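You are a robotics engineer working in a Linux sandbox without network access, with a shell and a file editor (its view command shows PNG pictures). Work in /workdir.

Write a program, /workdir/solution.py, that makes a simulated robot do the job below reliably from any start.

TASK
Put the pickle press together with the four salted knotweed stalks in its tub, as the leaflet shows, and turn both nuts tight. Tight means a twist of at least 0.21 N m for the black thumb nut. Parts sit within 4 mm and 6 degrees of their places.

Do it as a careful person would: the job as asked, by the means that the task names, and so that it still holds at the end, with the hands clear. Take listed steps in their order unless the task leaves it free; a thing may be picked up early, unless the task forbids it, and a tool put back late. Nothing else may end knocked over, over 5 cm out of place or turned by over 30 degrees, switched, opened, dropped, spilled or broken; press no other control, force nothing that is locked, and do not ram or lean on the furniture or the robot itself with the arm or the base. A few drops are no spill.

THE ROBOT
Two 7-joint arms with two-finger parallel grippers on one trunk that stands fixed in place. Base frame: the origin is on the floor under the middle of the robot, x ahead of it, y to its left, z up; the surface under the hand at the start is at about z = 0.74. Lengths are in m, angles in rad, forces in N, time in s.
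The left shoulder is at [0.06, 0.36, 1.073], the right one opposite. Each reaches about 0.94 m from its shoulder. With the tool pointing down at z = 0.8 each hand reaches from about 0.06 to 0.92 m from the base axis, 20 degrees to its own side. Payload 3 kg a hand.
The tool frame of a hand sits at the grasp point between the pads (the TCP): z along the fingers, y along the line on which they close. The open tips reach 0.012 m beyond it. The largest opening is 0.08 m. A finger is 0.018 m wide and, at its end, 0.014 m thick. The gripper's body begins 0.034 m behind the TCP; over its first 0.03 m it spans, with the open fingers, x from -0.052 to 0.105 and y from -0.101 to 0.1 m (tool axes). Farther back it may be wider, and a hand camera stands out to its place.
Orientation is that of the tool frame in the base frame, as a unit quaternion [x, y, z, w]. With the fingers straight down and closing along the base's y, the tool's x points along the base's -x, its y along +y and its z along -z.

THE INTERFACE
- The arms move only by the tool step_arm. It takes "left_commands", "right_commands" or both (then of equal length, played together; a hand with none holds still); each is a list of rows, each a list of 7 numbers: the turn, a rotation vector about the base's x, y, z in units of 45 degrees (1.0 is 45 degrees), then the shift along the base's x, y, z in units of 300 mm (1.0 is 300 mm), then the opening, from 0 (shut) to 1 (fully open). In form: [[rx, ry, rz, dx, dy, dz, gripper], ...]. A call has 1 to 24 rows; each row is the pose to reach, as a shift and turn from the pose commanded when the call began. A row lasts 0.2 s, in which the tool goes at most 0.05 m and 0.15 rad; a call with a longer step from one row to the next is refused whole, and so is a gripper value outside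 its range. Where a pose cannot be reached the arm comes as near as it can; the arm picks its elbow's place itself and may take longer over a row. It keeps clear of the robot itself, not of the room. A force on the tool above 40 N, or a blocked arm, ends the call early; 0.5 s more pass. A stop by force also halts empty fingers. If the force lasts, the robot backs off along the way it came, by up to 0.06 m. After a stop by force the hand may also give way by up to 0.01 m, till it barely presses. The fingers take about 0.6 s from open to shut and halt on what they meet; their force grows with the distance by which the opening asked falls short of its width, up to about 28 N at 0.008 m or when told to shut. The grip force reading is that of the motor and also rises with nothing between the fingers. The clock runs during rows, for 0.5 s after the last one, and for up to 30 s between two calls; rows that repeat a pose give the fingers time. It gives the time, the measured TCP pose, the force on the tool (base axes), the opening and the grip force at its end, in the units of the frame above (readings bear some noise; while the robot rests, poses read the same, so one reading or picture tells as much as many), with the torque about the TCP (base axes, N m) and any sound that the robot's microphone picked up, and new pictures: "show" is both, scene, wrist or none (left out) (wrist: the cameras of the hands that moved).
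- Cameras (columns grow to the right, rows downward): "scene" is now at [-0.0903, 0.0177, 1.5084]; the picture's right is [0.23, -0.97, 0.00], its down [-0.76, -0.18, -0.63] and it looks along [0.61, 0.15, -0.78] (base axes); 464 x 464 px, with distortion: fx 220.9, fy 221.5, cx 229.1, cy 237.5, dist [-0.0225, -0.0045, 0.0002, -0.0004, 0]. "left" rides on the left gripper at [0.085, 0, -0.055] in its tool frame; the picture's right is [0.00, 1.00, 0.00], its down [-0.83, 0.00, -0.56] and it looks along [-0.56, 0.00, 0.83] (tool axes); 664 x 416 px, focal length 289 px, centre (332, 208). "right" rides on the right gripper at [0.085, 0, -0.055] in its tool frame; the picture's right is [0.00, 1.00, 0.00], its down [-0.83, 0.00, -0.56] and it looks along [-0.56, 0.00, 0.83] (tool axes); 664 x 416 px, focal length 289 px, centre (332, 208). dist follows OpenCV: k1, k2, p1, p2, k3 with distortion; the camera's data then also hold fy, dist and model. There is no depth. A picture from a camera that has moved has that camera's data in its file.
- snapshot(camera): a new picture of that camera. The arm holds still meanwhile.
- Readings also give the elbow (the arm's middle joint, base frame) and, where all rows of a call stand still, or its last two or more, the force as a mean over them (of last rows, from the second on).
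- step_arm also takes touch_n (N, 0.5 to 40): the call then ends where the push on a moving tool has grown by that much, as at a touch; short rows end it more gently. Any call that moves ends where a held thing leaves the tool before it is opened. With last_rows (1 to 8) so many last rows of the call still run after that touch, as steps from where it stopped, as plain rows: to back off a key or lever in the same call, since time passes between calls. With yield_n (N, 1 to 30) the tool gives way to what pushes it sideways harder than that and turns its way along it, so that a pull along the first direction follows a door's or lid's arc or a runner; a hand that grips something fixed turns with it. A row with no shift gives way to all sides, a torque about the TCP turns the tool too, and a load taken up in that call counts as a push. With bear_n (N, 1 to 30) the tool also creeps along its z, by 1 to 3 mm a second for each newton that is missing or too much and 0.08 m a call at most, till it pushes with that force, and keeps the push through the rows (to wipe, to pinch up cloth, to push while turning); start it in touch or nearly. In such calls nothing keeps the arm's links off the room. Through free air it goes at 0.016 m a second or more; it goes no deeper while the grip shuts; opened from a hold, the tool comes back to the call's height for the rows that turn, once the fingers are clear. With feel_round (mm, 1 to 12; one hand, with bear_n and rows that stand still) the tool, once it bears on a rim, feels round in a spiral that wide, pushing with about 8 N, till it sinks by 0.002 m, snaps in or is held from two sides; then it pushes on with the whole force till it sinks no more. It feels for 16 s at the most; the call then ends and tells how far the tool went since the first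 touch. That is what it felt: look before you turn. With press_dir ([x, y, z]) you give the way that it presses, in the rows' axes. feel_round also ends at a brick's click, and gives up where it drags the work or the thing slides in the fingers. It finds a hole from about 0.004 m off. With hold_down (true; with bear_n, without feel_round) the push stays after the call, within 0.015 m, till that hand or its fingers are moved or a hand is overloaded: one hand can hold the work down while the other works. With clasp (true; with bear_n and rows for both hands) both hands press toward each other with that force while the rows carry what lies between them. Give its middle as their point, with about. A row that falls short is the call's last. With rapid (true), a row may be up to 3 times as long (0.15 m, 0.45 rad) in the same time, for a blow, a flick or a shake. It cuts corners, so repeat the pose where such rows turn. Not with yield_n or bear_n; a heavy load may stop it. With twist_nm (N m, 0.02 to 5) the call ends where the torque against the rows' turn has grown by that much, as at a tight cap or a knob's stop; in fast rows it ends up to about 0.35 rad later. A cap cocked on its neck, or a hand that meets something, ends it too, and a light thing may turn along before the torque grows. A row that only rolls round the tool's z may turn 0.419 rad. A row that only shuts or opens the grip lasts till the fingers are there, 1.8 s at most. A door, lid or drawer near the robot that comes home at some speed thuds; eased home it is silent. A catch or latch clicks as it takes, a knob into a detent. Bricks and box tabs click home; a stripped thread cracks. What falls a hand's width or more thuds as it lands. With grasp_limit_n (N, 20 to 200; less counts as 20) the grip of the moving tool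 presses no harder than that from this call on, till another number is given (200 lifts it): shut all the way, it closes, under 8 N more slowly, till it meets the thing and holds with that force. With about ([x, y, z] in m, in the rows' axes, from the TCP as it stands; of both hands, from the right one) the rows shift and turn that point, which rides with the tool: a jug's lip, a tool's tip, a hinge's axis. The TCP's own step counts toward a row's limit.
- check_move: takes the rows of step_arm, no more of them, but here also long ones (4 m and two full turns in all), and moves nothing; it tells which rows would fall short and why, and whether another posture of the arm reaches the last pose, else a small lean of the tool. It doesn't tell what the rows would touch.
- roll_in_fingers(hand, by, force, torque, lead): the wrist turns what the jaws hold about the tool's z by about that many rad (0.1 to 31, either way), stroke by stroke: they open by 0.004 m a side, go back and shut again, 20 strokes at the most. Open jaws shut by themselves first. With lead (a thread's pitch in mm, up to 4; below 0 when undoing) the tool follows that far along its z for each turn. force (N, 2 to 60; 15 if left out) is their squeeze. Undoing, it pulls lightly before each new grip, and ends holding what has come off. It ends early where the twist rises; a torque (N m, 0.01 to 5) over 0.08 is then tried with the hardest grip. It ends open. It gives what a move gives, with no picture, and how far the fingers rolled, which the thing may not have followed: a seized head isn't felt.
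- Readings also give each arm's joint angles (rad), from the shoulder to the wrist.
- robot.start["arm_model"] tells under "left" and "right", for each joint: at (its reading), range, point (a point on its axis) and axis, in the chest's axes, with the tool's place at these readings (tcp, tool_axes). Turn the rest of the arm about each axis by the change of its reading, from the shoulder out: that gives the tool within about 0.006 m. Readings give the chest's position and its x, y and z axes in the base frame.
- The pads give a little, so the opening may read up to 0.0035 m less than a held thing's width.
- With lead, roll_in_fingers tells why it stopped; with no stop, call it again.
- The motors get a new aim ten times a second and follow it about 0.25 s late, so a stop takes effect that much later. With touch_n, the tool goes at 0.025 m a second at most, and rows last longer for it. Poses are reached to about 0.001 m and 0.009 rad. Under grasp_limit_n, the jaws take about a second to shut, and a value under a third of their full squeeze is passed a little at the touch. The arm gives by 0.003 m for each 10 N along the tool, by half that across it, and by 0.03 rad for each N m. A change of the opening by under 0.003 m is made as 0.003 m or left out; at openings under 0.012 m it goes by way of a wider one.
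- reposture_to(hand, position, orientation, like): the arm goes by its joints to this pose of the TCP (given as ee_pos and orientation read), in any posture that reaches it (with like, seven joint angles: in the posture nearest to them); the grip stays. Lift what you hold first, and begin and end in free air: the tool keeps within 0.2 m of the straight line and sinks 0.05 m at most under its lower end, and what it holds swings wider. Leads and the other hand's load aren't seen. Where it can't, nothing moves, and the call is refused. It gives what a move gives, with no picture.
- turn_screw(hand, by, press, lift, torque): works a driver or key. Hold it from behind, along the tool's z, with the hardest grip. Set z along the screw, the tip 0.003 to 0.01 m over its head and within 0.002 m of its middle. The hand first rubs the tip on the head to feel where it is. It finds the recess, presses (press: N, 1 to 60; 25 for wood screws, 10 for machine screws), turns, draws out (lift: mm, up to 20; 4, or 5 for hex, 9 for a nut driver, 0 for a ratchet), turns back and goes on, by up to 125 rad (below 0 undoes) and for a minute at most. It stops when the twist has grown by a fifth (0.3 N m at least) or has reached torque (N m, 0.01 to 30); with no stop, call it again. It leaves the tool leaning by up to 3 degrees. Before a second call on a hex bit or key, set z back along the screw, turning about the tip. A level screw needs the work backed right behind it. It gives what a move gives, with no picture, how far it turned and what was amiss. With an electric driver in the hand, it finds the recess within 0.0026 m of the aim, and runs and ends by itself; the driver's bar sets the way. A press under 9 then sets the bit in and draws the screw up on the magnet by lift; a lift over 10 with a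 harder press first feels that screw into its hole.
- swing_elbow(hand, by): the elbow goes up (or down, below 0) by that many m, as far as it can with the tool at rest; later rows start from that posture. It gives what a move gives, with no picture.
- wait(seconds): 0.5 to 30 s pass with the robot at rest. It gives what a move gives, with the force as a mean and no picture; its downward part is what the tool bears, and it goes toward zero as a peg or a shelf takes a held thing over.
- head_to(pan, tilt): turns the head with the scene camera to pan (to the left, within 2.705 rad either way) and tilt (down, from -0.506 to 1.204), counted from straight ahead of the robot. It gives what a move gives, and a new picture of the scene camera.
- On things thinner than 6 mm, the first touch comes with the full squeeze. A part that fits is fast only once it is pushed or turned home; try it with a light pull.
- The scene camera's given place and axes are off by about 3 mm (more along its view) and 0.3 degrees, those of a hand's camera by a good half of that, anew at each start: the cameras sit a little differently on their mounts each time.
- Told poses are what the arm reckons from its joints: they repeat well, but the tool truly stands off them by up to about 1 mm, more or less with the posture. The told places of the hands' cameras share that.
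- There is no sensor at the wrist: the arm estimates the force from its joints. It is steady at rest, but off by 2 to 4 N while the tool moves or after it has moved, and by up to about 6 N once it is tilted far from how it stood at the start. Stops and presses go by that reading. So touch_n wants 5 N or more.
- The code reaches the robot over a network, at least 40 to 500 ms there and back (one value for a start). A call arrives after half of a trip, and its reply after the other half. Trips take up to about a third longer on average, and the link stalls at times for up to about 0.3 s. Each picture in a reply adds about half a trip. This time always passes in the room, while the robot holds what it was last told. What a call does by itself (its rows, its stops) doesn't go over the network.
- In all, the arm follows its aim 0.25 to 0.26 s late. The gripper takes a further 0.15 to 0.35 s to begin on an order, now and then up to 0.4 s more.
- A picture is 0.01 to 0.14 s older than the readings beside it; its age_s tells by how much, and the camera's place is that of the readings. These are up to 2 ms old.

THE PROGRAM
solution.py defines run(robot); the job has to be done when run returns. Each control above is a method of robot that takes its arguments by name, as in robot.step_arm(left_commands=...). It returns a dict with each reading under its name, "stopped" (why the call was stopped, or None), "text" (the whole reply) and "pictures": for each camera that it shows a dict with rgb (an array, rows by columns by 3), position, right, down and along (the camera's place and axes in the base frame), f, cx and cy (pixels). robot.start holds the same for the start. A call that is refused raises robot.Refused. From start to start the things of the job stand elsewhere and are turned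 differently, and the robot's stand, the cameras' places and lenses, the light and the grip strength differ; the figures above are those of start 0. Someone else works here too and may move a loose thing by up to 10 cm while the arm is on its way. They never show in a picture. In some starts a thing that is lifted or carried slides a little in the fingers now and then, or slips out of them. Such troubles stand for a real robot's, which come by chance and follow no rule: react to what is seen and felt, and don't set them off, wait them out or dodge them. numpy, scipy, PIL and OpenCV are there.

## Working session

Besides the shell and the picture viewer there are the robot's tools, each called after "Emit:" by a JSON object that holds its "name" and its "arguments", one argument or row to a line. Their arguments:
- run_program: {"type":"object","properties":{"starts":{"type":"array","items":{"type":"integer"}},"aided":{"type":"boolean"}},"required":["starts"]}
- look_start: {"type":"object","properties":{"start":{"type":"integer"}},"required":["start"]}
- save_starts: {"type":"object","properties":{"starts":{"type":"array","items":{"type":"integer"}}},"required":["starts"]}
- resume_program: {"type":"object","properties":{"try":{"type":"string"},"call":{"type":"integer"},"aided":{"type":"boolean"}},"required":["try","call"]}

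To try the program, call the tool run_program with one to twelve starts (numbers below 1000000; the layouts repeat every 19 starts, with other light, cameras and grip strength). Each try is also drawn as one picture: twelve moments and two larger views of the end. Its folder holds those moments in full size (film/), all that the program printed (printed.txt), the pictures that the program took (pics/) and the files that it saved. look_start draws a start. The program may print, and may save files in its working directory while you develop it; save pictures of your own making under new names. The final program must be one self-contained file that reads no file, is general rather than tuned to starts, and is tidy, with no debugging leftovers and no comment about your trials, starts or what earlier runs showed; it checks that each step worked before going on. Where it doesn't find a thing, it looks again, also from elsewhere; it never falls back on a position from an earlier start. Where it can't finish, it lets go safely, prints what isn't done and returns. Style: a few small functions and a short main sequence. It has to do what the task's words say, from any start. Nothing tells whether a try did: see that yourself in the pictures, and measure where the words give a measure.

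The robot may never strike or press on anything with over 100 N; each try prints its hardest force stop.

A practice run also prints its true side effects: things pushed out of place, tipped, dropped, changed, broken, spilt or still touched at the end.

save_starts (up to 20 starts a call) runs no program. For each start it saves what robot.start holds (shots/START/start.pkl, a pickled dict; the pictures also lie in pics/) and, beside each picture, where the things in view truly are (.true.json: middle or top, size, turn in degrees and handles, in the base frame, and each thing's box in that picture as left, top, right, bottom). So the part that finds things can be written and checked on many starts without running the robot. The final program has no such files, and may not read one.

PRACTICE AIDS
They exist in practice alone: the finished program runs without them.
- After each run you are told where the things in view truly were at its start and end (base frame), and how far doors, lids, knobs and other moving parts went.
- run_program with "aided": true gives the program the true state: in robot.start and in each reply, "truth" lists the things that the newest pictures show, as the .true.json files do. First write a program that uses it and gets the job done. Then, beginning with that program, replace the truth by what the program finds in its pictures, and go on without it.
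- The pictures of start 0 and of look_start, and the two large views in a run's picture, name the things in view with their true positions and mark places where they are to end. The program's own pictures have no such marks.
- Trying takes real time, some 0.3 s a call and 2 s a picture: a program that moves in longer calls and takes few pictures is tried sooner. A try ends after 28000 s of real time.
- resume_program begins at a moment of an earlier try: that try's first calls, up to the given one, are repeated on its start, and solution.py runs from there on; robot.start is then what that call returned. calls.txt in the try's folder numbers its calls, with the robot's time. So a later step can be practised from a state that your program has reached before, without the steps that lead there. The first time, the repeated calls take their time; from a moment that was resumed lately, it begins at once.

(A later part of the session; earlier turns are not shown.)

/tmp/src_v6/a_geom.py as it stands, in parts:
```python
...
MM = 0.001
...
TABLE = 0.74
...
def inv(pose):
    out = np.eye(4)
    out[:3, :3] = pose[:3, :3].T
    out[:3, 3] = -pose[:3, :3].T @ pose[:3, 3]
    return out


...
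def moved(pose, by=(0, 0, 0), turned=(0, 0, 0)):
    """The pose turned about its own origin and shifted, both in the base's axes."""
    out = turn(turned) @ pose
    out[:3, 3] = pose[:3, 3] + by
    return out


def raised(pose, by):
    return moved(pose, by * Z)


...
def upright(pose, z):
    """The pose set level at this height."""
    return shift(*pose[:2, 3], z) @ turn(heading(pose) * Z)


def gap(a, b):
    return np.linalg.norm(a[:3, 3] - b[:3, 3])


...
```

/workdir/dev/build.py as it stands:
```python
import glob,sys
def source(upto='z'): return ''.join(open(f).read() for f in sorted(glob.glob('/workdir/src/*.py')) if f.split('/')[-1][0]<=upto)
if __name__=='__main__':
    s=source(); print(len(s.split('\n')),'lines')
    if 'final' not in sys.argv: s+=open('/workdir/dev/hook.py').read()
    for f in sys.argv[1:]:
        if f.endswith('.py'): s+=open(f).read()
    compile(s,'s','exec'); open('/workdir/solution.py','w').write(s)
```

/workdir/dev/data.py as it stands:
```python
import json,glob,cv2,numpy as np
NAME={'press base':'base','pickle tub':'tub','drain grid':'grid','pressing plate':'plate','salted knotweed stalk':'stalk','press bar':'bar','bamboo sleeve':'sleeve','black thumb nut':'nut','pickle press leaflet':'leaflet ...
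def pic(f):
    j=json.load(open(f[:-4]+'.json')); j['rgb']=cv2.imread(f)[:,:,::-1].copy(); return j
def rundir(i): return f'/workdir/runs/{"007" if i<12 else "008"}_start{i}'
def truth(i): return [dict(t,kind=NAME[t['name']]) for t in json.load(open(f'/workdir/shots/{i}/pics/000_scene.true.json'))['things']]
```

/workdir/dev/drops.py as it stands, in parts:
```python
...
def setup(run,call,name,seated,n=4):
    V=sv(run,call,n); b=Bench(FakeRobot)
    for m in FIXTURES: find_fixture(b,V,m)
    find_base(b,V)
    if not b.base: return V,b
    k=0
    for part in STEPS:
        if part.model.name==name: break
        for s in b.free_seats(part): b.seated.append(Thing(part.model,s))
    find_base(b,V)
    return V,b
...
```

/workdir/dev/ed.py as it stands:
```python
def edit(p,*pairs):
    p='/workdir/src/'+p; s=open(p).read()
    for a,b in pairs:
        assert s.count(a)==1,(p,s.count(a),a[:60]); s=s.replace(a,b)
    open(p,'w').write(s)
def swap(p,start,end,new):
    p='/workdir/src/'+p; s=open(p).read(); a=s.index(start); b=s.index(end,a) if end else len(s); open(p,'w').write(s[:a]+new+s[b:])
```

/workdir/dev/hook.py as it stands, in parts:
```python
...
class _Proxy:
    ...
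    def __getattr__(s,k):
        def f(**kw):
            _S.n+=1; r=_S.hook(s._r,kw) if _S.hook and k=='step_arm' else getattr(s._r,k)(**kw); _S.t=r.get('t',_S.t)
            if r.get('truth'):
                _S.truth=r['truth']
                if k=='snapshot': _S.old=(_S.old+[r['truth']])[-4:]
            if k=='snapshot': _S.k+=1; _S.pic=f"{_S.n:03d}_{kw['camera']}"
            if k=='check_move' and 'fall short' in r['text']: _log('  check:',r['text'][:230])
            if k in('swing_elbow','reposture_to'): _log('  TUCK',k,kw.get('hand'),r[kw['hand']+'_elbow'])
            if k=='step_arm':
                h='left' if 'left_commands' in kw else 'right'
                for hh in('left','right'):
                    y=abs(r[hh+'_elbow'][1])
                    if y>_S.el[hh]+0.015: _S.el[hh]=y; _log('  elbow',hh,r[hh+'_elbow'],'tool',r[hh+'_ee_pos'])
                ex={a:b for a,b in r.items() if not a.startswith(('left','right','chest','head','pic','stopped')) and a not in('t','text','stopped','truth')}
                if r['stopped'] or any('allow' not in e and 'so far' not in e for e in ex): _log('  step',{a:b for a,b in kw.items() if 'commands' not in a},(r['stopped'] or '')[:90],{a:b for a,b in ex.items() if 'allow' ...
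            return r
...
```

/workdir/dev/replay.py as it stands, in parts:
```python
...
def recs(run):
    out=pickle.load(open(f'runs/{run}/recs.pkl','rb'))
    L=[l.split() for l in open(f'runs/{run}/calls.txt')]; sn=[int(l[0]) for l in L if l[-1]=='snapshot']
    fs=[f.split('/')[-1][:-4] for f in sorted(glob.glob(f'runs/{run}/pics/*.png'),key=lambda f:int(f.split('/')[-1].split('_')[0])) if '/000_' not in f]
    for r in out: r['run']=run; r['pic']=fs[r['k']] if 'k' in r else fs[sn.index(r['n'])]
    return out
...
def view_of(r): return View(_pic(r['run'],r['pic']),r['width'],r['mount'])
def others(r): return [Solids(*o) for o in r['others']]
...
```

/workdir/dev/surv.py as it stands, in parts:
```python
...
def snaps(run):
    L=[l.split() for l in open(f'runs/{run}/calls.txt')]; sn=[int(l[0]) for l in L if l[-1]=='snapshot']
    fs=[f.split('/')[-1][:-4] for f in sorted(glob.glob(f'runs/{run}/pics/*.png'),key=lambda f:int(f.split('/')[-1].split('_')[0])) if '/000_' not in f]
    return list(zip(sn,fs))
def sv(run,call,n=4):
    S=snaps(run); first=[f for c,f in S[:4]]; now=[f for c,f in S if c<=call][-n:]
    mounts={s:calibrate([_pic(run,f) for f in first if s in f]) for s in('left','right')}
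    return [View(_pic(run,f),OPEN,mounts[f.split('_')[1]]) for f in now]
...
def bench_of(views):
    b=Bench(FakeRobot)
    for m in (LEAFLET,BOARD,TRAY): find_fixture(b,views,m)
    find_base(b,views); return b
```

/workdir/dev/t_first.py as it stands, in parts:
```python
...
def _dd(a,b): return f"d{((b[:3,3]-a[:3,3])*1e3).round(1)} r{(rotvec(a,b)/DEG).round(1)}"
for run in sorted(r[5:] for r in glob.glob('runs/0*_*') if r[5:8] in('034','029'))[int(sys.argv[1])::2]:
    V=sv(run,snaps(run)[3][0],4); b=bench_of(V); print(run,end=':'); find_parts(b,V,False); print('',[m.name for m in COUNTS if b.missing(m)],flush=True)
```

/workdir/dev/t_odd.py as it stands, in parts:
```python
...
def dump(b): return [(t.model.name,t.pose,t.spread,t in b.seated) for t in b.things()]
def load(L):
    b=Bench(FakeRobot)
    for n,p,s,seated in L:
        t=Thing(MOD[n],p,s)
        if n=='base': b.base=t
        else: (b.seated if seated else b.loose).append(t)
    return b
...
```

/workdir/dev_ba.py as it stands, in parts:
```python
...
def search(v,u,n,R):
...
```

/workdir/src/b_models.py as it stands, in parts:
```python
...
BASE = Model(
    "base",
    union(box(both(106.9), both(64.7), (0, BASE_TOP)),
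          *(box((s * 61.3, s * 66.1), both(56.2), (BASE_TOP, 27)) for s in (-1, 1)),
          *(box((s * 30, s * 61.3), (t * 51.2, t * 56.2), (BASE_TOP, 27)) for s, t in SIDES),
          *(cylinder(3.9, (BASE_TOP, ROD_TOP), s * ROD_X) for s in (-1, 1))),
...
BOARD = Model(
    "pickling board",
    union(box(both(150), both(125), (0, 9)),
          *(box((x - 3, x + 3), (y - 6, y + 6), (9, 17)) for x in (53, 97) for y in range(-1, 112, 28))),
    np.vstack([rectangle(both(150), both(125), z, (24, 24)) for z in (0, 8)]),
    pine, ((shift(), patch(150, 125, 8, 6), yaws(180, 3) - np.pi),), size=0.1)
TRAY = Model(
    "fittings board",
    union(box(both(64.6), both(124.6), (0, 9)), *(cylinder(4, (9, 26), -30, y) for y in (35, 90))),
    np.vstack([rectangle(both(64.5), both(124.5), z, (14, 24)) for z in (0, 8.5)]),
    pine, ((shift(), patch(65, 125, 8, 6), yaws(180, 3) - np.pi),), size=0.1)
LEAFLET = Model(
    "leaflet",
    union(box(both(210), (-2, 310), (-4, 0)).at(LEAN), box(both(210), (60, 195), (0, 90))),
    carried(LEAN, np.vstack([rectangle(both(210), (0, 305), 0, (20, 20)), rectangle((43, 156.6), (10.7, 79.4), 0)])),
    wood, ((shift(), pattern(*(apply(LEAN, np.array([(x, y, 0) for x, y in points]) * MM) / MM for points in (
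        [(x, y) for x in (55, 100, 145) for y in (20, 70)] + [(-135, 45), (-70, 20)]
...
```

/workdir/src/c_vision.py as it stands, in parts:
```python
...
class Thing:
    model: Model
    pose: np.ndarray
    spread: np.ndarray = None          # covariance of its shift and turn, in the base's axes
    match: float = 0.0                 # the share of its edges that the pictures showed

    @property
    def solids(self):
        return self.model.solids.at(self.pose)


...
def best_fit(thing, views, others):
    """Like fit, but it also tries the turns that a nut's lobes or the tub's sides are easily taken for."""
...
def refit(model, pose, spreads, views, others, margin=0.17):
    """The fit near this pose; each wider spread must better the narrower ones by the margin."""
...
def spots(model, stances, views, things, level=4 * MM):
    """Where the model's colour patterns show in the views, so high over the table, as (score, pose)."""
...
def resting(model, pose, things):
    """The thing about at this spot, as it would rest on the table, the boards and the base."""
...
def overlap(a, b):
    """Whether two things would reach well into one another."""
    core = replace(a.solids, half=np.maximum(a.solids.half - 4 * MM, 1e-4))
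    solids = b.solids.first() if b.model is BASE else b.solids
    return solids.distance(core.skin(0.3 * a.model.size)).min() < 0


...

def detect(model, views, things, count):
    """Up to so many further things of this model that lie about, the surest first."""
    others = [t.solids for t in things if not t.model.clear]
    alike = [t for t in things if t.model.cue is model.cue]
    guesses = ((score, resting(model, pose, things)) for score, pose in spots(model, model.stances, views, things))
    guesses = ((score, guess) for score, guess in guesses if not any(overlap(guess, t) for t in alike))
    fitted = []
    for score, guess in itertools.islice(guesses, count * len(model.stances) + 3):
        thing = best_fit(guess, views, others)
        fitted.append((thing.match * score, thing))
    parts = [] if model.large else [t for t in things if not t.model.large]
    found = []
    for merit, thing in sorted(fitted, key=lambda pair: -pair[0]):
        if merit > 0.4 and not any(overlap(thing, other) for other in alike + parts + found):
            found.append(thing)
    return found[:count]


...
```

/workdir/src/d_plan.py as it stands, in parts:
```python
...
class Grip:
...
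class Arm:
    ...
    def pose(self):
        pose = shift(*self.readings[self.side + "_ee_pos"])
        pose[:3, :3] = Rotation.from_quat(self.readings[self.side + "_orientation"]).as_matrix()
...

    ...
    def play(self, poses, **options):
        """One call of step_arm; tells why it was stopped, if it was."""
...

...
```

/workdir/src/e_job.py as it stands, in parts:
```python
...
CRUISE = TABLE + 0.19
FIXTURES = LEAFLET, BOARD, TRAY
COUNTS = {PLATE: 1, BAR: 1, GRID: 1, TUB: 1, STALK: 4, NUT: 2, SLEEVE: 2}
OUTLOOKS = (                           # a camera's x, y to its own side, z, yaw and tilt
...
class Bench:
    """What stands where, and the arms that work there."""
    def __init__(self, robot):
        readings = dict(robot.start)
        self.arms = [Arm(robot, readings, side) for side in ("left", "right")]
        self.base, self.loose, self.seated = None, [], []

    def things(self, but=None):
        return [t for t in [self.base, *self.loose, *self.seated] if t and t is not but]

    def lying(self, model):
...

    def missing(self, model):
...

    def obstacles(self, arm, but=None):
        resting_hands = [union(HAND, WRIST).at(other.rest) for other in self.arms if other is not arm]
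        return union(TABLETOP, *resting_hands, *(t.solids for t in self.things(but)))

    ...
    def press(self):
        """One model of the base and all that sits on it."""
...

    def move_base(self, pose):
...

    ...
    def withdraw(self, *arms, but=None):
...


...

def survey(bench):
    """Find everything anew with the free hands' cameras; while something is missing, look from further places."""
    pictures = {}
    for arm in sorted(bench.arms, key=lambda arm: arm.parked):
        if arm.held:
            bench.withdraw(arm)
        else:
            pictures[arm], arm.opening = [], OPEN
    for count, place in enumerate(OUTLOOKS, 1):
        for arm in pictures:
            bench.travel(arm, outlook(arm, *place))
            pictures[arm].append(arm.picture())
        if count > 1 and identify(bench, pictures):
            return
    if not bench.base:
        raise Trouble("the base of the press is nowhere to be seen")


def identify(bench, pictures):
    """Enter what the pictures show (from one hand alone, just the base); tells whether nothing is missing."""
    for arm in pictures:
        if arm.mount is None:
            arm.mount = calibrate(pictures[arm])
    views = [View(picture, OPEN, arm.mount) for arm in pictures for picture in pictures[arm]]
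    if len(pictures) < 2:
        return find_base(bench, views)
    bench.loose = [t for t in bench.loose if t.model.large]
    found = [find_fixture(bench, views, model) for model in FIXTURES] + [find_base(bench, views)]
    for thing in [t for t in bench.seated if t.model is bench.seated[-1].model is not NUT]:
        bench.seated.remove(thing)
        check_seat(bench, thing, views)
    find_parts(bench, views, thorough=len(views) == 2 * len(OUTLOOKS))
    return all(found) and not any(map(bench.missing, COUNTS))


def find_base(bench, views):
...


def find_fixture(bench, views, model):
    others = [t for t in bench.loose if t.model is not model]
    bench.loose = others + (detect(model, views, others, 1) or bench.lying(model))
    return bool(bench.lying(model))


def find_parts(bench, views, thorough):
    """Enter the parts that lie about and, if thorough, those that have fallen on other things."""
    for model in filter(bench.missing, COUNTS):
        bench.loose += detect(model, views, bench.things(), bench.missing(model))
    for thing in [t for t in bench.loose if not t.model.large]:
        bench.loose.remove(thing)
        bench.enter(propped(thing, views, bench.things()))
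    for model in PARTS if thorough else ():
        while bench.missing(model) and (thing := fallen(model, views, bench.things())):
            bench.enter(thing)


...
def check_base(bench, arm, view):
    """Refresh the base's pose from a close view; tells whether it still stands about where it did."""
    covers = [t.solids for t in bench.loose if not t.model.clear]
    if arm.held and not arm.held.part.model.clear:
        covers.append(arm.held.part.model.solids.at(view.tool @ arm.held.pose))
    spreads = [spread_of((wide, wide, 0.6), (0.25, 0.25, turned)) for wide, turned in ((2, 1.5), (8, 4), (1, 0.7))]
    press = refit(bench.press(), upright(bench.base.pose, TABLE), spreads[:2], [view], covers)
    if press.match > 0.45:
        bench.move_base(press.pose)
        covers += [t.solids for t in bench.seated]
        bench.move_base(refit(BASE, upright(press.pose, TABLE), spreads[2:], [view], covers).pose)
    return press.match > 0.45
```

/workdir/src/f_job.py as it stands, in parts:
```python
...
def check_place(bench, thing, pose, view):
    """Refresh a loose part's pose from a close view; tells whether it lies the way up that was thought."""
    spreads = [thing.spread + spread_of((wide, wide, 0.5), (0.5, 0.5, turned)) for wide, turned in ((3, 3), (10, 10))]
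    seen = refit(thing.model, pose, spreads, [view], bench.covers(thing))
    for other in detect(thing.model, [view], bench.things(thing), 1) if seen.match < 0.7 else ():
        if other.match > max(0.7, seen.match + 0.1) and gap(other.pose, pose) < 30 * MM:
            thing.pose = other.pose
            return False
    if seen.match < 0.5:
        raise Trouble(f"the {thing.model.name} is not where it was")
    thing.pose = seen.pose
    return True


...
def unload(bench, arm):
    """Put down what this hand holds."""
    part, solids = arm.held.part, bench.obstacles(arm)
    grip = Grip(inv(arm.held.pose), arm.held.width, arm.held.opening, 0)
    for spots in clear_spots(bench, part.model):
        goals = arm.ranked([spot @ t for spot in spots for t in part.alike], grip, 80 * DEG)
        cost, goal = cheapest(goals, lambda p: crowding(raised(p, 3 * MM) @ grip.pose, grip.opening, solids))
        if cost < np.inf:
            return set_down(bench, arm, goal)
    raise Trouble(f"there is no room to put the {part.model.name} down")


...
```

```bash
cd /workdir && grep -h "refit press" runs/02[4-9]*/log.txt runs/03*/log.txt | python3 -c "
import sys,re,numpy as np
R=[]
for l in sys.stdin:
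    m=re.search(r'm([\d./]+) d\[(.*?)\] r\[(.*?)\] (?:err\[(.*?)\])?',l)
    ms=[float(x) for x in m[1].split('/')]; best=ms[0]
    for x in ms[1:]:
        if x>best+0.17: best=x
    e=np.linalg.norm([float(x) for x in m[4].split()]) if m[4] else -1
    R.append((best,e))
R=np.array(R); print(len(R))
for a,b in sorted(map(tuple,R))[:45]: print(f'{a:.2f}:{b:.1f}',end='  ')
print(); print('big err',[(round(a,2),round(b,1)) for a,b in R.tolist() if b>2.5])
"; grep -h "refit \(tub\|grid\|stalk\|plate\|bar\|sleeve\|nut\) m" runs/02[4-9]*/log.txt runs/03*/log.txt | python3 -c "
import sys,re,numpy as np
R=[]
for l in sys.stdin:
    m=re.search(r'refit (\w+) m([\d./]+) d\[(.*?)\] r\[(.*?)\] (?:err\[(.*?)\])?',l)
    ms=[float(x) for x in m[2].split('/')]
    e=np.linalg.norm([float(x) for x in m[5].split()]) if m[5] else -1
    R.append((max(ms),round(float(e),1),m[1]))
print(len(R)); print(' '.join(f'{n}{a:.2f}:{e}' for a,e,n in sorted(R) if a<0.62))
"; python3 - <<'EOF'
import glob,json
for f in sorted(glob.glob('/workdir/runs/036_start89/pics/*.json'))[4:14]:
    j=json.load(open(f)); print(f.split('/')[-1],j.get('position'))
EOF
```

```text
2426
0.44:1.1  0.47:1.0  0.48:0.9  0.52:0.6  0.52:0.6  0.52:0.7  0.52:0.8  0.53:0.5  0.53:0.6  0.53:0.7  0.53:0.7  0.53:0.8  0.53:1.2  0.54:0.5  0.54:0.7  0.54:0.7  0.54:1.6  0.55:0.5  0.55:0.6  0.55:0.6  0.55:0.6  0.55:0.7  0.55:0.7  0.55:0.7  0.55:0.7  0.55:0.7  0.56:0.7  0.56:0.7  0.56:0.9  0.56:0.9  0.56:1.3  0.57:0.6  0.57:0.6  0.57:0.9  0.57:1.3  0.57:2.0  0.58:0.5  0.58:0.5  0.58:0.6  0.58:0.6  0.58:0.7  0.58:0.8  0.58:0.9  0.58:0.9  0.58:1.0  
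big err [(0.8, 2.5), (0.77, 2.6), (0.66, 2.5), (0.66, 2.6)]
1791
grid0.13:70.8 nut0.14:64.0 tub0.17:54.9 nut0.17:61.7 stalk0.23:65.9 grid0.27:42.2 plate0.29:177.5 stalk0.31:63.4 plate0.31:193.3 nut0.34:326.6 stalk0.36:62.4 plate0.38:193.5 tub0.39:36.5 plate0.39:162.9 tub0.41:48.3 plate0.43:54.0 bar0.45:221.9 bar0.45:222.2 nut0.50:5.4 tub0.50:13.5 nut0.51:5.5 grid0.53:26.4 sleeve0.54:4.7 nut0.54:8.6 nut0.55:5.6 tub0.57:1.9 plate0.57:8.6 stalk0.57:13.2 tub0.58:13.1 sleeve0.58:22.7 sleeve0.58:22.7 nut0.59:6.6 tub0.59:13.3 tub0.60:1.6 nut0.60:4.2 tub0.61:0.4 tub0.61:15.5
004_right.json [0.5192, -0.2194, 1.1098]
007_left.json [0.3601, 0.2798, 1.0604]
009_right.json [0.3598, -0.2197, 1.0602]
015_left.json [0.6114, 0.4375, 0.8966]
024_left.json [0.4473, 0.0219, 0.9703]
029_right.json [0.5194, -0.219, 1.1094]
031_right.json [0.3589, -0.2202, 1.0597]
035_left.json [0.4475, 0.0234, 0.9704]
037_left.json [0.448, 0.0257, 0.8678]
045_left.json [0.4483, 0.0246, 0.9722]
```

View /workdir/runs/036_start89/film.png

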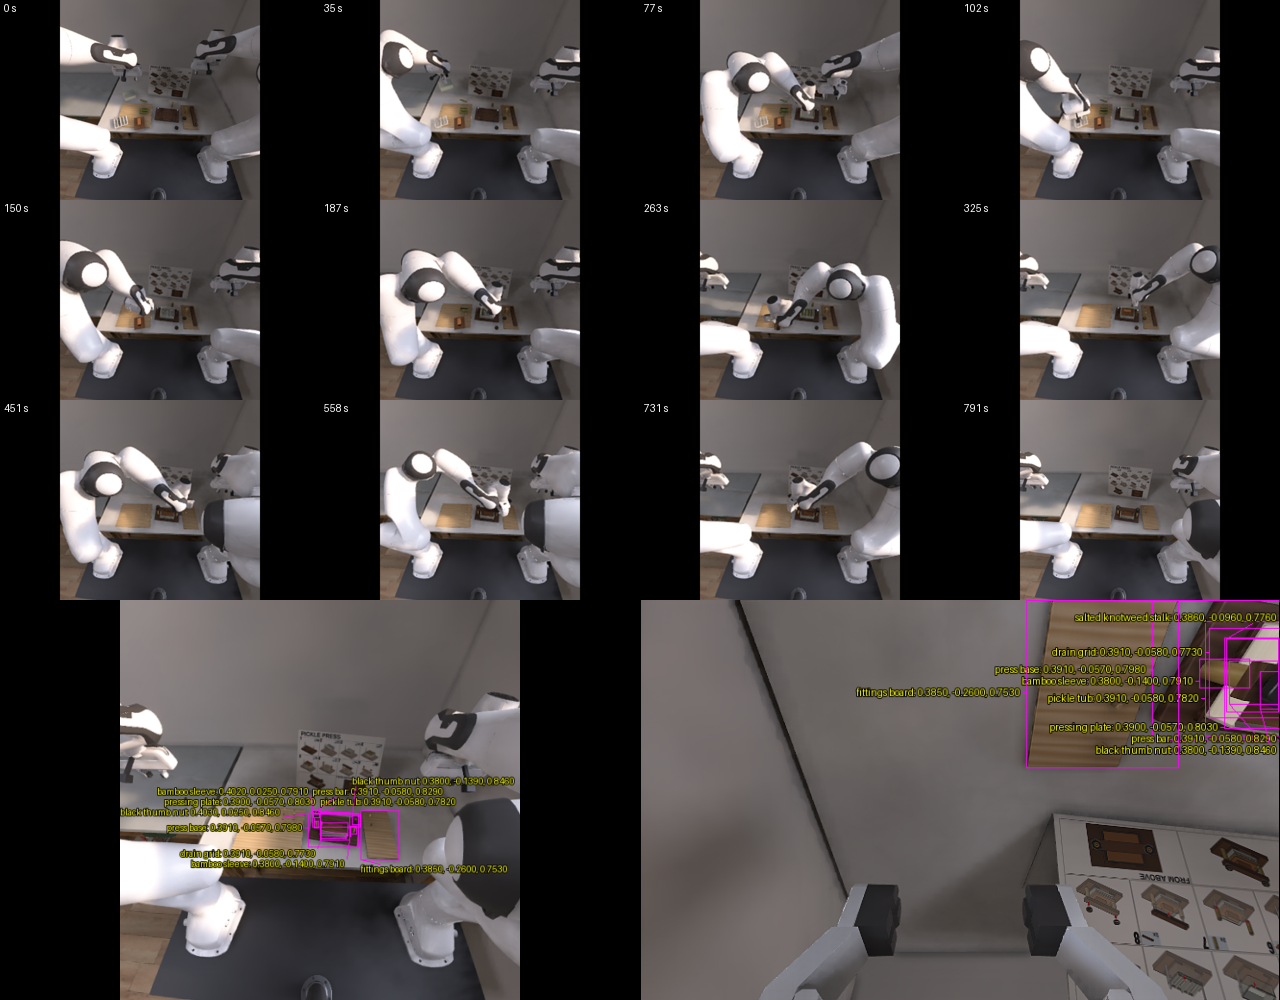

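```bash
cd /workdir && cat dev/surv.py; cat dev/replay.py | head -50; grep -n "bench.travel\|\.withdraw" src/*.py
```

```text
# replay a survey from recorded pictures: sv(run, call) -> bench, views
exec(open('dev/replay.py').read())
np.set_printoptions(suppress=True,linewidth=200)
def snaps(run):
    L=[l.split() for l in open(f'runs/{run}/calls.txt')]; sn=[int(l[0]) for l in L if l[-1]=='snapshot']
    fs=[f.split('/')[-1][:-4] for f in sorted(glob.glob(f'runs/{run}/pics/*.png'),key=lambda f:int(f.split('/')[-1].split('_')[0])) if '/000_' not in f]
    return list(zip(sn,fs))
def sv(run,call,n=4):
    S=snaps(run); first=[f for c,f in S[:4]]; now=[f for c,f in S if c<=call][-n:]
    mounts={s:calibrate([_pic(run,f) for f in first if s in f]) for s in('left','right')}
    return [View(_pic(run,f),OPEN,mounts[f.split('_')[1]]) for f in now]
class FakeRobot: start={'left_joint angles':[0]*7,'right_joint angles':[0]*7,'chest position':[0,0,1.073],'left_ee_pos':[.41,.6,1.05],'right_ee_pos':[.41,-.42,1.05],'left_orientation':[0,1,0,0],'right_orientation':[0,1,0,0]}
def bench_of(views):
    b=Bench(FakeRobot)
    for m in (LEAFLET,BOARD,TRAY): find_fixture(b,views,m)
    find_base(b,views); return b
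import sys,pickle,glob; sys.path[:0]=['dev','.']
from data import *; from build import source; import draw
exec(source('f'))
MOD={m.name:m for m in [*COUNTS,*FIXTURES,BASE]}
CZ=dict(base=58,plate=17.6,bar=7.9,grid=9.5,tub=22.5,stalk=0,sleeve=0,nut=8.5)
def recs(run):
    out=pickle.load(open(f'runs/{run}/recs.pkl','rb'))
    L=[l.split() for l in open(f'runs/{run}/calls.txt')]; sn=[int(l[0]) for l in L if l[-1]=='snapshot']
    fs=[f.split('/')[-1][:-4] for f in sorted(glob.glob(f'runs/{run}/pics/*.png'),key=lambda f:int(f.split('/')[-1].split('_')[0])) if '/000_' not in f]
    for r in out: r['run']=run; r['pic']=fs[r['k']] if 'k' in r else fs[sn.index(r['n'])]
    return out
@lru_cache(30)
def _pic(run,name): return pic(f"runs/{run}/pics/{name}.png")
def view_of(r): return View(_pic(r['run'],r['pic']),r['width'],r['mount'])
def others(r): return [Solids(*o) for o in r['others']]
def terr(r,pose):
    T=[t for t in r['truth'] or [] if NAME.get(t['name'])==r['model']]
    if not T: return np.full(3,np.nan)
    c=apply(pose,CZ[r['model']]*MM*Z); t=min(T,key=lambda t:np.linalg.norm(c-t['centre'])); return (c-t['centre'])*1e3
def show(rs,cols=4,size=380,f='/workdir/v/s0.png',key='out',**k):
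    ims=[]
    for r in rs:
        im=draw.overlay(globals(),view_of(r),Thing(MOD[r['model']],r[key],None,r['match']),others(r),size=size,**k); cv2.putText(im,f"{r['run'][-7:]} {r['n']}",(3,30),0,.45,(255,255,0),1); ims.append(im)
    draw.sheet(ims,cols,f)
src/e_job.py:107:            bench.withdraw(arm)
src/e_job.py:112:            bench.travel(arm, outlook(arm, *place))
src/f_job.py:45:        bench.withdraw(but=plan.arm)
src/f_job.py:89:    bench.travel(arm, backed(plan.start @ grip.pose, HOVER))
src/f_job.py:134:    for move, height in ((bench.travel, max(depth, ROD_TOP * MM - seat[2, 3]) + 25 * MM), (Arm.go, depth + 10 * MM)):
src/f_job.py:234:    bench.travel(arm, raised(goal @ inv(arm.held.pose), 20 * MM))
src/f_job.py:329:    bench.withdraw(but=arm)
src/f_job.py:331:    bench.travel(arm, backed(wind_up(arm, nut), HOVER))
src/f_job.py:438:        bench.withdraw()
```

```bash
cd /workdir && cat > /tmp/t_wrong.py <<'EOF'
exec(open('dev/replay.py').read())
import sys
rng=np.random.default_rng(int(sys.argv[1])); out=[]
for run in sorted(r[5:] for r in glob.glob('runs/03[46]_*'))[int(sys.argv[1])::2]:
    R=[r for r in recs(run) if r['model']=='base' and len(r['spreads'])==2][:2]
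    for r in R:
        v=view_of(r)
        for k in range(4):
            a=rng.uniform(0,6.28); d=rng.uniform(.03,.1)
            p=moved(r['pose'],d*np.array([np.cos(a),np.sin(a),0]),rng.normal()*0.2*Z)
            t=refit(BASE,p,r['spreads'],[v],others(r)); out.append((round(t.match,2),round(gap(t.pose,r['out'])*1e3)))
print(len(out),[(float(a),b) for a,b in sorted(out)[-14:]])
EOF
(python3 /tmp/t_wrong.py 0 & python3 /tmp/t_wrong.py 1; wait) 2>&1 | tail
```

```text
80 [(0.23, 72), (0.23, 76), (0.23, 80), (0.24, 40), (0.24, 80), (0.25, 40), (0.25, 61), (0.26, 48), (0.27, 64), (0.28, 45), (0.29, 39), (0.32, 90), (0.33, 91), (0.41, 92)]
88 [(0.26, 58), (0.26, 73), (0.27, 34), (0.27, 69), (0.28, 65), (0.28, 91), (0.3, 34), (0.31, 33), (0.32, 88), (0.32, 89), (0.36, 62), (0.4, 42), (0.45, 48), (0.46, 89)]
```

```bash
cd /workdir && cat > dev/t_margin.py <<'EOF'
exec(open('dev/surv.py').read().replace("exec(open('dev/replay.py').read())","exec(open('dev/replay.py').read().replace(\"exec(source('f'))\",\"exec(source('f').replace('    return found[:count]','    LOG.append((model.name,[(round(float(m),2),any(t is f for f in found[:count])) for m,t in sorted(fitted,key=lambda p:-p[0]) if any(t is f for f in found[:count]) or not any(overlap(t,o) for o in alike+parts+found[:count])]));return found[:count]'))\"))"))
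import sys
runs={}
for r in sorted(glob.glob('runs/0*_*')):
    if r[5:8]>='019' and r[5:8] not in('020','022','023','027','030','031','032','033'): runs[r.split('start')[1]]=r[5:]
for run in list(runs.values())[int(sys.argv[1])::2]:
    LOG=[]
    try:
        V=sv(run,snaps(run)[3][0],4); b=bench_of(V)
        for model in filter(b.missing, COUNTS): b.loose += detect(model, V, b.things(), b.missing(model))
    except Exception as e: print(run,'ERR',e); continue
    print(run,'|'.join(f"{n.replace(' ','_')} {min([m for m,k in l if k],default=0)} {max([m for m,k in l if not k],default=0)}" for n,l in LOG),'#',[m.name for m in COUNTS if b.missing(m)],flush=True)
EOF
(python3 dev/t_margin.py 0 > /tmp/tm0.txt 2>&1 & python3 dev/t_margin.py 1 > /tmp/tm1.txt 2>&1; wait); cat /tmp/tm0.txt /tmp/tm1.txt | python3 -c "
import sys,collections
D=collections.defaultdict(list); n=0
for l in sys.stdin:
    if '#' not in l: print(l[:200]); continue
    run,rest=l.split(' ',1); body,miss=rest.split('#'); n+=1
    if miss.strip()!='[]': print(run,miss.strip())
    for it in body.split('|'):
        k,a,b=it.split(); D[k].append((float(a),float(b),run.split('start')[1]))
print(n)
for k,v in D.items(): print(k,'low true',[(a,r) for a,b,r in sorted(v)[:4]],'high false',[(b,r) for a,b,r in sorted(v,key=lambda x:-x[1])[:3]],'least gap',min((round(a-b,2),r) for a,b,r in v))
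"
```

```text
81
leaflet low true [(0.46, '50'), (0.46, '2'), (0.47, '83'), (0.48, '21')] high false [(0.33, '21'), (0.32, '40'), (0.32, '0')] least gap (0.15, '21')
pickling_board low true [(0.41, '6'), (0.42, '63'), (0.44, '44'), (0.45, '58')] high false [(0.45, '35'), (0.44, '55'), (0.44, '74')] least gap (0.04, '63')
fittings_board low true [(0.57, '90'), (0.62, '54'), (0.63, '76'), (0.64, '19')] high false [(0.26, '52'), (0.26, '71'), (0.2, '35')] least gap (0.43, '52')
base low true [(0.51, '83'), (0.53, '0'), (0.55, '50'), (0.56, '58')] high false [(0.28, '38'), (0.26, '55'), (0.26, '36')] least gap (0.29, '0')
plate low true [(0.55, '54'), (0.6, '92'), (0.6, '81'), (0.61, '77')] high false [(0.39, '4'), (0.38, '29'), (0.38, '15')] least gap (0.22, '54')
bar low true [(0.63, '1'), (0.64, '53'), (0.65, '5'), (0.65, '80')] high false [(0.4, '58'), (0.39, '77'), (0.38, '21')] least gap (0.27, '1')
grid low true [(0.72, '5'), (0.72, '81'), (0.75, '43'), (0.78, '62')] high false [(0.0, '19'), (0.0, '32'), (0.0, '21')] least gap (0.72, '5')
tub low true [(0.47, '11'), (0.63, '89'), (0.63, '81'), (0.63, '2')] high false [(0.28, '63'), (0.28, '56'), (0.27, '50')] least gap (0.29, '11')
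stalk low true [(0.45, '76'), (0.52, '48'), (0.54, '54'), (0.54, '84')] high false [(0.14, '83'), (0.13, '45'), (0.0, '19')] least gap (0.45, '76')
nut low true [(0.49, '78'), (0.49, '90'), (0.5, '33'), (0.5, '21')] high false [(0.38, '26'), (0.37, '68'), (0.36, '63')] least gap (0.2, '63')
sleeve low true [(0.44, '11'), (0.48, '14'), (0.53, '87'), (0.54, '62')] high false [(0.39, '87'), (0.33, '50'), (0.31, '12')] least gap (0.14, '87')
```

```bash
cd /workdir && cat > /tmp/t_board.py <<'EOF'
exec(open('dev/surv.py').read())
import sys
runs={}
for r in sorted(glob.glob('runs/0*_*')):
    if r[5:8]>='019' and r[5:8] not in('020','022','023','027','030','031','032','033'): runs[r.split('start')[1]]=r[5:]
out={}
for run in list(runs.values())[int(sys.argv[1])::2]:
    V=sv(run,snaps(run)[3][0],4); b=Bench(FakeRobot); find_fixture(b,V,LEAFLET); T=b.loose; o=[t.solids for t in T]; out[run]={}
    for m in (BOARD,TRAY):
        out[run][m.name]=[(s,t.match,t.pose) for s,p in spots(m,m.stances,V,T)[:5] for t in [best_fit(resting(m,p,T),V,o)]]
pickle.dump(out,open(f'/tmp/boards{sys.argv[1]}.pkl','wb'))
EOF
(python3 /tmp/t_board.py 0 & python3 /tmp/t_board.py 1; wait) 2>&1 | tail -3; python3 - <<'EOF'
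import pickle,numpy as np
D={**pickle.load(open('/tmp/boards0.pkl','rb')),**pickle.load(open('/tmp/boards1.pkl','rb'))}
for name,sg in (('pickling board',1),('fittings board',-1)):
    rows=[]
    for run,d in D.items():
        L=sorted(d[name],key=lambda x:-x[0]*x[1]); tr=next(x for x in L if sg*x[2][1,3]>0.1)
        F=[x for x in L if np.linalg.norm(x[2][:3,3]-tr[2][:3,3])>0.02]
        f=F[0] if F else (0,0,np.eye(4))
        rows.append((round(tr[0]*tr[1]-f[0]*f[1],2),run[-7:],f'true s{tr[0]:.2f} m{tr[1]:.2f} {tr[2][:2,3].round(2)} false s{f[0]:.2f} m{f[1]:.2f} {f[2][:2,3].round(2)}'))
    print(name); [print(*r) for r in sorted(rows)[:8]]
EOF
```

```text
pickling board
0.04 start63 true s0.60 m0.69 [0.49 0.28] false s0.55 m0.69 [ 0.47 -0.27]
0.05 start58 true s0.64 m0.71 [0.38 0.24] false s0.60 m0.67 [ 0.38 -0.35]
0.06 start44 true s0.67 m0.65 [0.49 0.29] false s0.57 m0.66 [ 0.47 -0.27]
0.07 _start5 true s0.82 m0.86 [0.38 0.3 ] false s0.69 m0.93 [0.35 0.28]
0.07 _start6 true s0.63 m0.66 [0.48 0.29] false s0.60 m0.58 [ 0.49 -0.3 ]
0.07 start41 true s0.72 m0.84 [0.38 0.29] false s0.61 m0.88 [0.36 0.3 ]
0.07 start55 true s0.65 m0.79 [0.44 0.18] false s0.60 m0.74 [ 0.43 -0.4 ]
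0.07 start86 true s0.71 m0.67 [0.37 0.2 ] false s0.60 m0.67 [ 0.39 -0.39]
fittings board
0.1 start54 true s0.82 m0.75 [ 0.43 -0.31] false s0.76 m0.69 [0.43 0.27]
0.18 start35 true s0.81 m0.82 [ 0.43 -0.31] false s0.74 m0.65 [0.43 0.27]
0.18 start90 true s0.67 m0.86 [ 0.54 -0.32] false s0.75 m0.53 [0.54 0.27]
0.2 start92 true s0.83 m0.79 [ 0.43 -0.31] false s0.69 m0.66 [0.43 0.27]
0.23 start19 true s0.83 m0.77 [ 0.43 -0.21] false s0.63 m0.65 [0.42 0.36]
0.26 start84 true s0.87 m0.90 [ 0.48 -0.22] false s0.67 m0.79 [ 0.44 -0.23]
0.27 start46 true s0.87 m0.90 [ 0.48 -0.22] false s0.65 m0.81 [ 0.44 -0.22]
0.27 start52 true s0.80 m0.86 [ 0.54 -0.32] false s0.74 m0.56 [0.54 0.27]
```

```bash
cd /workdir && python3 - <<'EOF'
import pickle,numpy as np
D={**pickle.load(open('/tmp/boards0.pkl','rb')),**pickle.load(open('/tmp/boards1.pkl','rb'))}
for lab,key in (('m',lambda x:x[1]),('sm',lambda x:x[0]*x[1])):
    rows=[]
    for run,d in D.items():
        B,T=[sorted(d[n],key=lambda x:-x[0]*x[1]) for n in('pickling board','fittings board')]
        g=lambda L,s:next((key(x) for x in L if s*x[2][1,3]>0.1),0)
        rows.append((round(g(B,1)+g(T,-1)-g(B,-1)-g(T,1),2),run[-7:]))
    print(lab,[(float(a),b) for a,b in sorted(rows)[:5]])
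for p in (1,2):
  for name,sg in (('pickling board',1),('fittings board',-1)):
    rows=[]
    for run,d in D.items():
        L=sorted(d[name],key=lambda x:-x[0]*x[1]); tr=next(x for x in L if sg*x[2][1,3]>0.1)
        F=[x[0]**p*x[1] for x in L if np.linalg.norm(x[2][:3,3]-tr[2][:3,3])>0.02 and sg*x[2][1,3]>0.1]
        rows.append((float(round(max(F,default=0)/(tr[0]**p*tr[1]),2)),run[-7:]))
    print(p,name,sorted(rows)[-6:])
EOF
```

```text
m [(0.08, 'start54'), (0.12, 'start35'), (0.21, 'start92'), (0.29, 'start19'), (0.3, 'start14')]
sm [(0.26, 'start54'), (0.28, 'start35'), (0.4, 'start19'), (0.4, 'start92'), (0.44, 'start33')]
1 pickling board [(0.86, 'start78'), (0.87, 'start40'), (0.88, 'start43'), (0.88, 'start81'), (0.89, 'start41'), (0.9, '_start5')]
1 fittings board [(0.59, 'start44'), (0.59, 'start82'), (0.61, 'start10'), (0.64, 'start65'), (0.66, 'start46'), (0.67, 'start84')]
2 pickling board [(0.74, 'start78'), (0.75, 'start40'), (0.75, 'start41'), (0.75, 'start81'), (0.76, '_start5'), (0.78, 'start43')]
2 fittings board [(0.47, 'start65'), (0.48, 'start54'), (0.48, 'start86'), (0.49, 'start46'), (0.51, 'start84'), (0.56, 'start10')]
```

```bash
cd /workdir && cat > /tmp/e.py <<'EOF'
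exec(open('dev/ed.py').read())
edit('c_vision.py',
('''    match: float = 0.0                 # the share of its edges that the pictures showed
''','''    match: float = 0.0                 # the share of its edges that the pictures showed
    merit: float = 0.0                 # that share, weighted by how well its colours showed
'''),
('''def detect(model, views, things, count):''','''def detect(model, views, things, count, least=0.4):'''),
('''        fitted.append((thing.match * score, thing))
''','''        fitted.append(replace(thing, merit=thing.match * score))
'''),
('''    for merit, thing in sorted(fitted, key=lambda pair: -pair[0]):
        if merit > 0.4 and not any(''','''    for thing in sorted(fitted, key=lambda t: -t.merit):
        if thing.merit > least and not any('''))
edit('e_job.py',
('''FIXTURES = LEAFLET, BOARD, TRAY
''',''),
('''        self.base, self.loose, self.seated = None, [], []
''','''        self.base, self.loose, self.seated = None, [], []
        self.doubted = []              # things that a close view has failed to show
'''),
('''    def obstacles(self, arm, but=None):''','''    def shown(self, thing, least):
        """Whether a close view shows a thing well enough. Less will do where a survey has found it again."""
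        again = any(t.model.name == thing.model.name and gap(t.pose, thing.pose) < 8 * MM for t in self.doubted)
        if thing.match > least - 0.12 * again:
            return True
        self.doubted.append(thing)
        return False

    def obstacles(self, arm, but=None):'''),
('''    bench.loose = [t for t in bench.loose if t.model.large]
    found = [find_fixture(bench, views, model) for model in FIXTURES] + [find_base(bench, views)]
''','''    found = find_fixtures(bench, views), find_base(bench, views)
'''),
('''    if press.match > 0.45:
        bench.move_base(press.pose)
        covers += [t.solids for t in bench.seated]
        bench.move_base(refit(BASE, upright(press.pose, TABLE), spreads[2:], [view], covers).pose)
    return press.match > 0.45
''','''    if not bench.shown(press, 0.47):
        return False
    bench.move_base(press.pose)
    covers += [t.solids for t in bench.seated]
    bench.move_base(refit(BASE, upright(press.pose, TABLE), spreads[2:], [view], covers).pose)
    return True
'''))
swap('e_job.py','def find_fixture(','def find_parts(','''def find_fixtures(bench, views):
    """Begin the list of loose things with the leaflet and the boards, which take turns to have the first choice."""
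    def added(found, *models):
        for model in models:
            found = found + (detect(model, views, found, 1, least=0.3) or bench.lying(model))
        return found

    leaflet = added([], LEAFLET)
    choices = added(leaflet, BOARD, TRAY), added(leaflet, TRAY, BOARD)
    bench.loose = max(choices, key=lambda things: sum(t.merit for t in things))
    return len(bench.loose) == 3


''')
edit('f_job.py',
('''    if seen.match < 0.5:
''','''    if not bench.shown(seen, 0.5):
'''),
('''            survey(bench)
        elif insert''','''            survey(bench)
            bench.withdraw(but=arm)
        elif insert'''),
('''    grip = Grip(inv(arm.held.pose), arm.held.width, arm.held.opening, 0)
''','''    grip = Grip(inv(arm.held.pose), arm.held.width, arm.held.opening, 0)
    bench.withdraw(but=arm)
'''))
EOF
python3 /tmp/e.py; sed -i 's/\*FIXTURES/LEAFLET,BOARD,TRAY/' dev/replay.py; sed -i 's/    for m in (LEAFLET,BOARD,TRAY): find_fixture(b,views,m)/    find_fixtures(b,views)/' dev/surv.py; sed -i 's/    for m in FIXTURES: find_fixture(b,V,m)/    find_fixtures(b,V)/' dev/drops.py; grep -n FIXTURES src/* dev/*.py | head; awk 'length>120 {print FILENAME":"FNR}' src/*.py
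cat > /tmp/t_fix.py <<'EOF'
exec(open('dev/surv.py').read())
import sys,time
for run in ['034_start63','029_start58','028_start44','029_start54','036_start90','036_start92','035_start86','029_start50'][int(sys.argv[1])::2]:
    V=sv(run,snaps(run)[3][0],4); t=time.time(); b=bench_of(V); print(run,[(x.model.name[:3],x.pose[:2,3].round(3).tolist(),round(float(x.merit),2)) for x in b.loose],f'{time.time()-t:.1f}s')
EOF
(python3 /tmp/t_fix.py 0 & python3 /tmp/t_fix.py 1; wait)
```

```text
029_start58 [('lea', [0.609, -0.004], 0.58), ('pic', [0.383, 0.236], 0.45), ('fit', [0.385, -0.261], 0.85)] 3.6s
029_start54 [('lea', [0.663, -0.139], 0.57), ('pic', [0.435, 0.185], 0.55), ('fit', [0.433, -0.308], 0.62)] 3.5s
036_start92 [('lea', [0.663, -0.139], 0.53), ('fit', [0.434, -0.308], 0.65), ('pic', [0.435, 0.186], 0.63)] 3.4s
029_start50 [('lea', [0.622, -0.025], 0.46), ('pic', [0.384, 0.288], 0.53), ('fit', [0.378, -0.216], 0.82)] 3.1s
034_start63 [('lea', [0.713, 0.037], 0.57), ('pic', [0.485, 0.284], 0.42), ('fit', [0.483, -0.211], 0.83)] 3.7s
028_start44 [('lea', [0.716, 0.038], 0.73), ('pic', [0.485, 0.287], 0.44), ('fit', [0.485, -0.21], 0.85)] 3.4s
036_start90 [('lea', [0.734, -0.111], 0.63), ('fit', [0.535, -0.322], 0.57), ('pic', [0.536, 0.185], 0.54)] 3.5s
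035_start86 [('lea', [0.621, -0.094], 0.52), ('pic', [0.372, 0.203], 0.47), ('fit', [0.392, -0.306], 0.81)] 3.5s
```

```bash
cd /workdir && grep -H "passed its limit" runs/0*/log.txt | sed 's/stopped in//; s/the force on the tool//; s/runs.//; s/.log.txt//' | cut -c1-230 | tail -20; sed -n 258,268p runs/036_start80/calls.txt; sed -i "s/(r\['stopped'\] or '')\[:90\]/(r['stopped'] or '')[:400 if 'limit' in (r['stopped'] or '') else 90]/" dev/hook.py; grep -c "400 if" dev/hook.py
```

```text
019_start32:[724 882s]   step {}  row 7 (right hand):  passed its limit at 40 N (the reading {'stops so far': '16, the hardest at 48 N'} T 0.0 F [-1.8, 1.1, 0.0] w 0.0462 q7 0.063 z 0.8498
021_start29:[541 718s]   step {}  row 1 (right hand):  passed its limit at 40 N (the reading  T -0.23 F [2.4, 0.3, -0.9] w 0.0458 q7 1.873 z 0.8568
021_start37:[152 205s]   step {}  row 1 (left hand):  passed its limit at 40 N (the readings  T -0.12 F [-0.3, 1.6, 3.0] w 0.0692 q7 0.735 z 0.7619
024_start40:[278 359s]   step {'touch_n': 8}  row 1 (right hand):  passed its limit at 40 N (the reading  T -0.06 F [1.3, -5.3, 2.6] w 0.0281 q7 -0.225 z 0.8623
026_start13:[383 605s]   step {}  row 4 (right hand):  passed its limit at 40 N (the reading  T -0.02 F [0.3, -1.5, -1.5] w 0.0375 q7 0.192 z 0.9738
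026_start13:[383 605s] TROUBLE the right arm was stopped:  row 4 (right hand):  passed its limit at 40 N (the readings are from after the stop) (hand on the other arm); the commanded pose is now the measured one
026_start13:[417 685s]   step {}  row 3 (right hand):  passed its limit at 40 N (the reading  T 0.02 F [-0.1, -2.1, -1.8] w 0.0375 q7 0.607 z 1.0233
026_start13:[417 685s] TROUBLE the right arm was stopped:  row 3 (right hand):  passed its limit at 40 N (the readings are from after the stop) (hand on the other arm); the commanded pose is now the measured one
026_start13:[450 771s]   step {}  row 3 (right hand):  passed its limit at 40 N (the reading  T 0.07 F [0.5, -2.3, -1.8] w 0.0382 q7 0.679 z 1.0071
026_start13:[450 771s] TROUBLE the right arm was stopped:  row 3 (right hand):  passed its limit at 40 N (the readings are from after the stop) (hand on the other arm); the commanded pose is now the measured one
026_start13:[483 856s]   step {}  row 4 (left hand):  passed its limit at 51 N (the readings  T 0.11 F [0.6, -0.5, 1.2] w 0.0384 q7 0.665 z 0.9864
026_start13:[483 856s] TROUBLE the right arm was stopped:  row 4 (left hand):  passed its limit at 51 N (the readings are from after the stop); the commanded pose is now the measured one
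026_start13:[511 909s]   step {}  row 5 (left hand):  passed its limit at 43 N (the readings  T 0.07 F [0.6, -2.2, -1.9] w 0.0382 q7 -0.468 z 0.9441
026_start13:[511 909s] TROUBLE the right arm was stopped:  row 5 (left hand):  passed its limit at 43 N (the readings are from after the stop); the commanded pose is now the measured one
029_start50:[485 683s]   step {'bear_n': 17}  row 1 (right hand):  passed its limit at 40 N (the reading  T 0.37 F [1.0, -1.1, -0.5] w 0.0283 q7 -2.599 z 0.8545
029_start51:[245 329s]   step {}  row 5 (right hand):  passed its limit at 40 N (the reading {'the right forearm leant on something, up to 24 N': ''} T -0.01 F [-0.5, 0.2, -1.4] w 0.0316 q7 0.731 z 0.8449
029_start51:[245 329s] TROUBLE the right arm was stopped:  row 5 (right hand):  passed its limit at 40 N (the readings are from after the stop); the commanded pose is now the measured one
029_start51:[263 356s]   step {}  row 2 (right hand):  passed its limit at 40 N (the reading {'the right forearm leant on something, up to 82 N': ''} T -0.21 F [0.6, -0.6, -2.3] w 0.0316 q7 0.63 z 0.7976
029_start51:[263 356s] TROUBLE the right arm was stopped:  row 2 (right hand):  passed its limit at 40 N (the readings are from after the stop); the commanded pose is now the measured one
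036_start80:[264 392s]   step {'touch_n': 8}  row 4 (right hand):  passed its limit at 40 N (the reading  T -0.08 F [-2.6, -0.1, -1.6] w 0.0281 q7 -1.051 z 0.863
258 383.2 s step_arm
259 386.5 s step_arm
260 386.8 s snapshot
261 388.8 s step_arm
262 389.1 s snapshot
263 390.5 s step_arm
264 392.4 s step_arm
265 393.8 s step_arm
266 395.4 s step_arm
267 397.2 s step_arm
268 397.5 s snapshot
1
```

```bash
cd /workdir && cat > /tmp/x.py <<'EOF'

def run(robot):
    b=Bench(robot); arm=b.arms[1]; arm.opening=0; top=arm.pose
    for n in (4,12,1,4,12,1,4,12,1):
        poses=[raised(top,-16.5*MM*(k+1)/n) for k in range(n)]
        s=arm.play(poses,touch_n=8); print(n,(s or '')[:120],arm.pose[2,3],arm.readings['right_wrist_force'],arm.width)
        s=arm.play([raised(top,-8*MM),top,top]); print('  up',(s or '')[:120],arm.pose[2,3],arm.readings['right_wrist_force'],arm.width)
        if s: break
EOF
python3 dev/build.py final /tmp/x.py
```

```text
1714 lines
```

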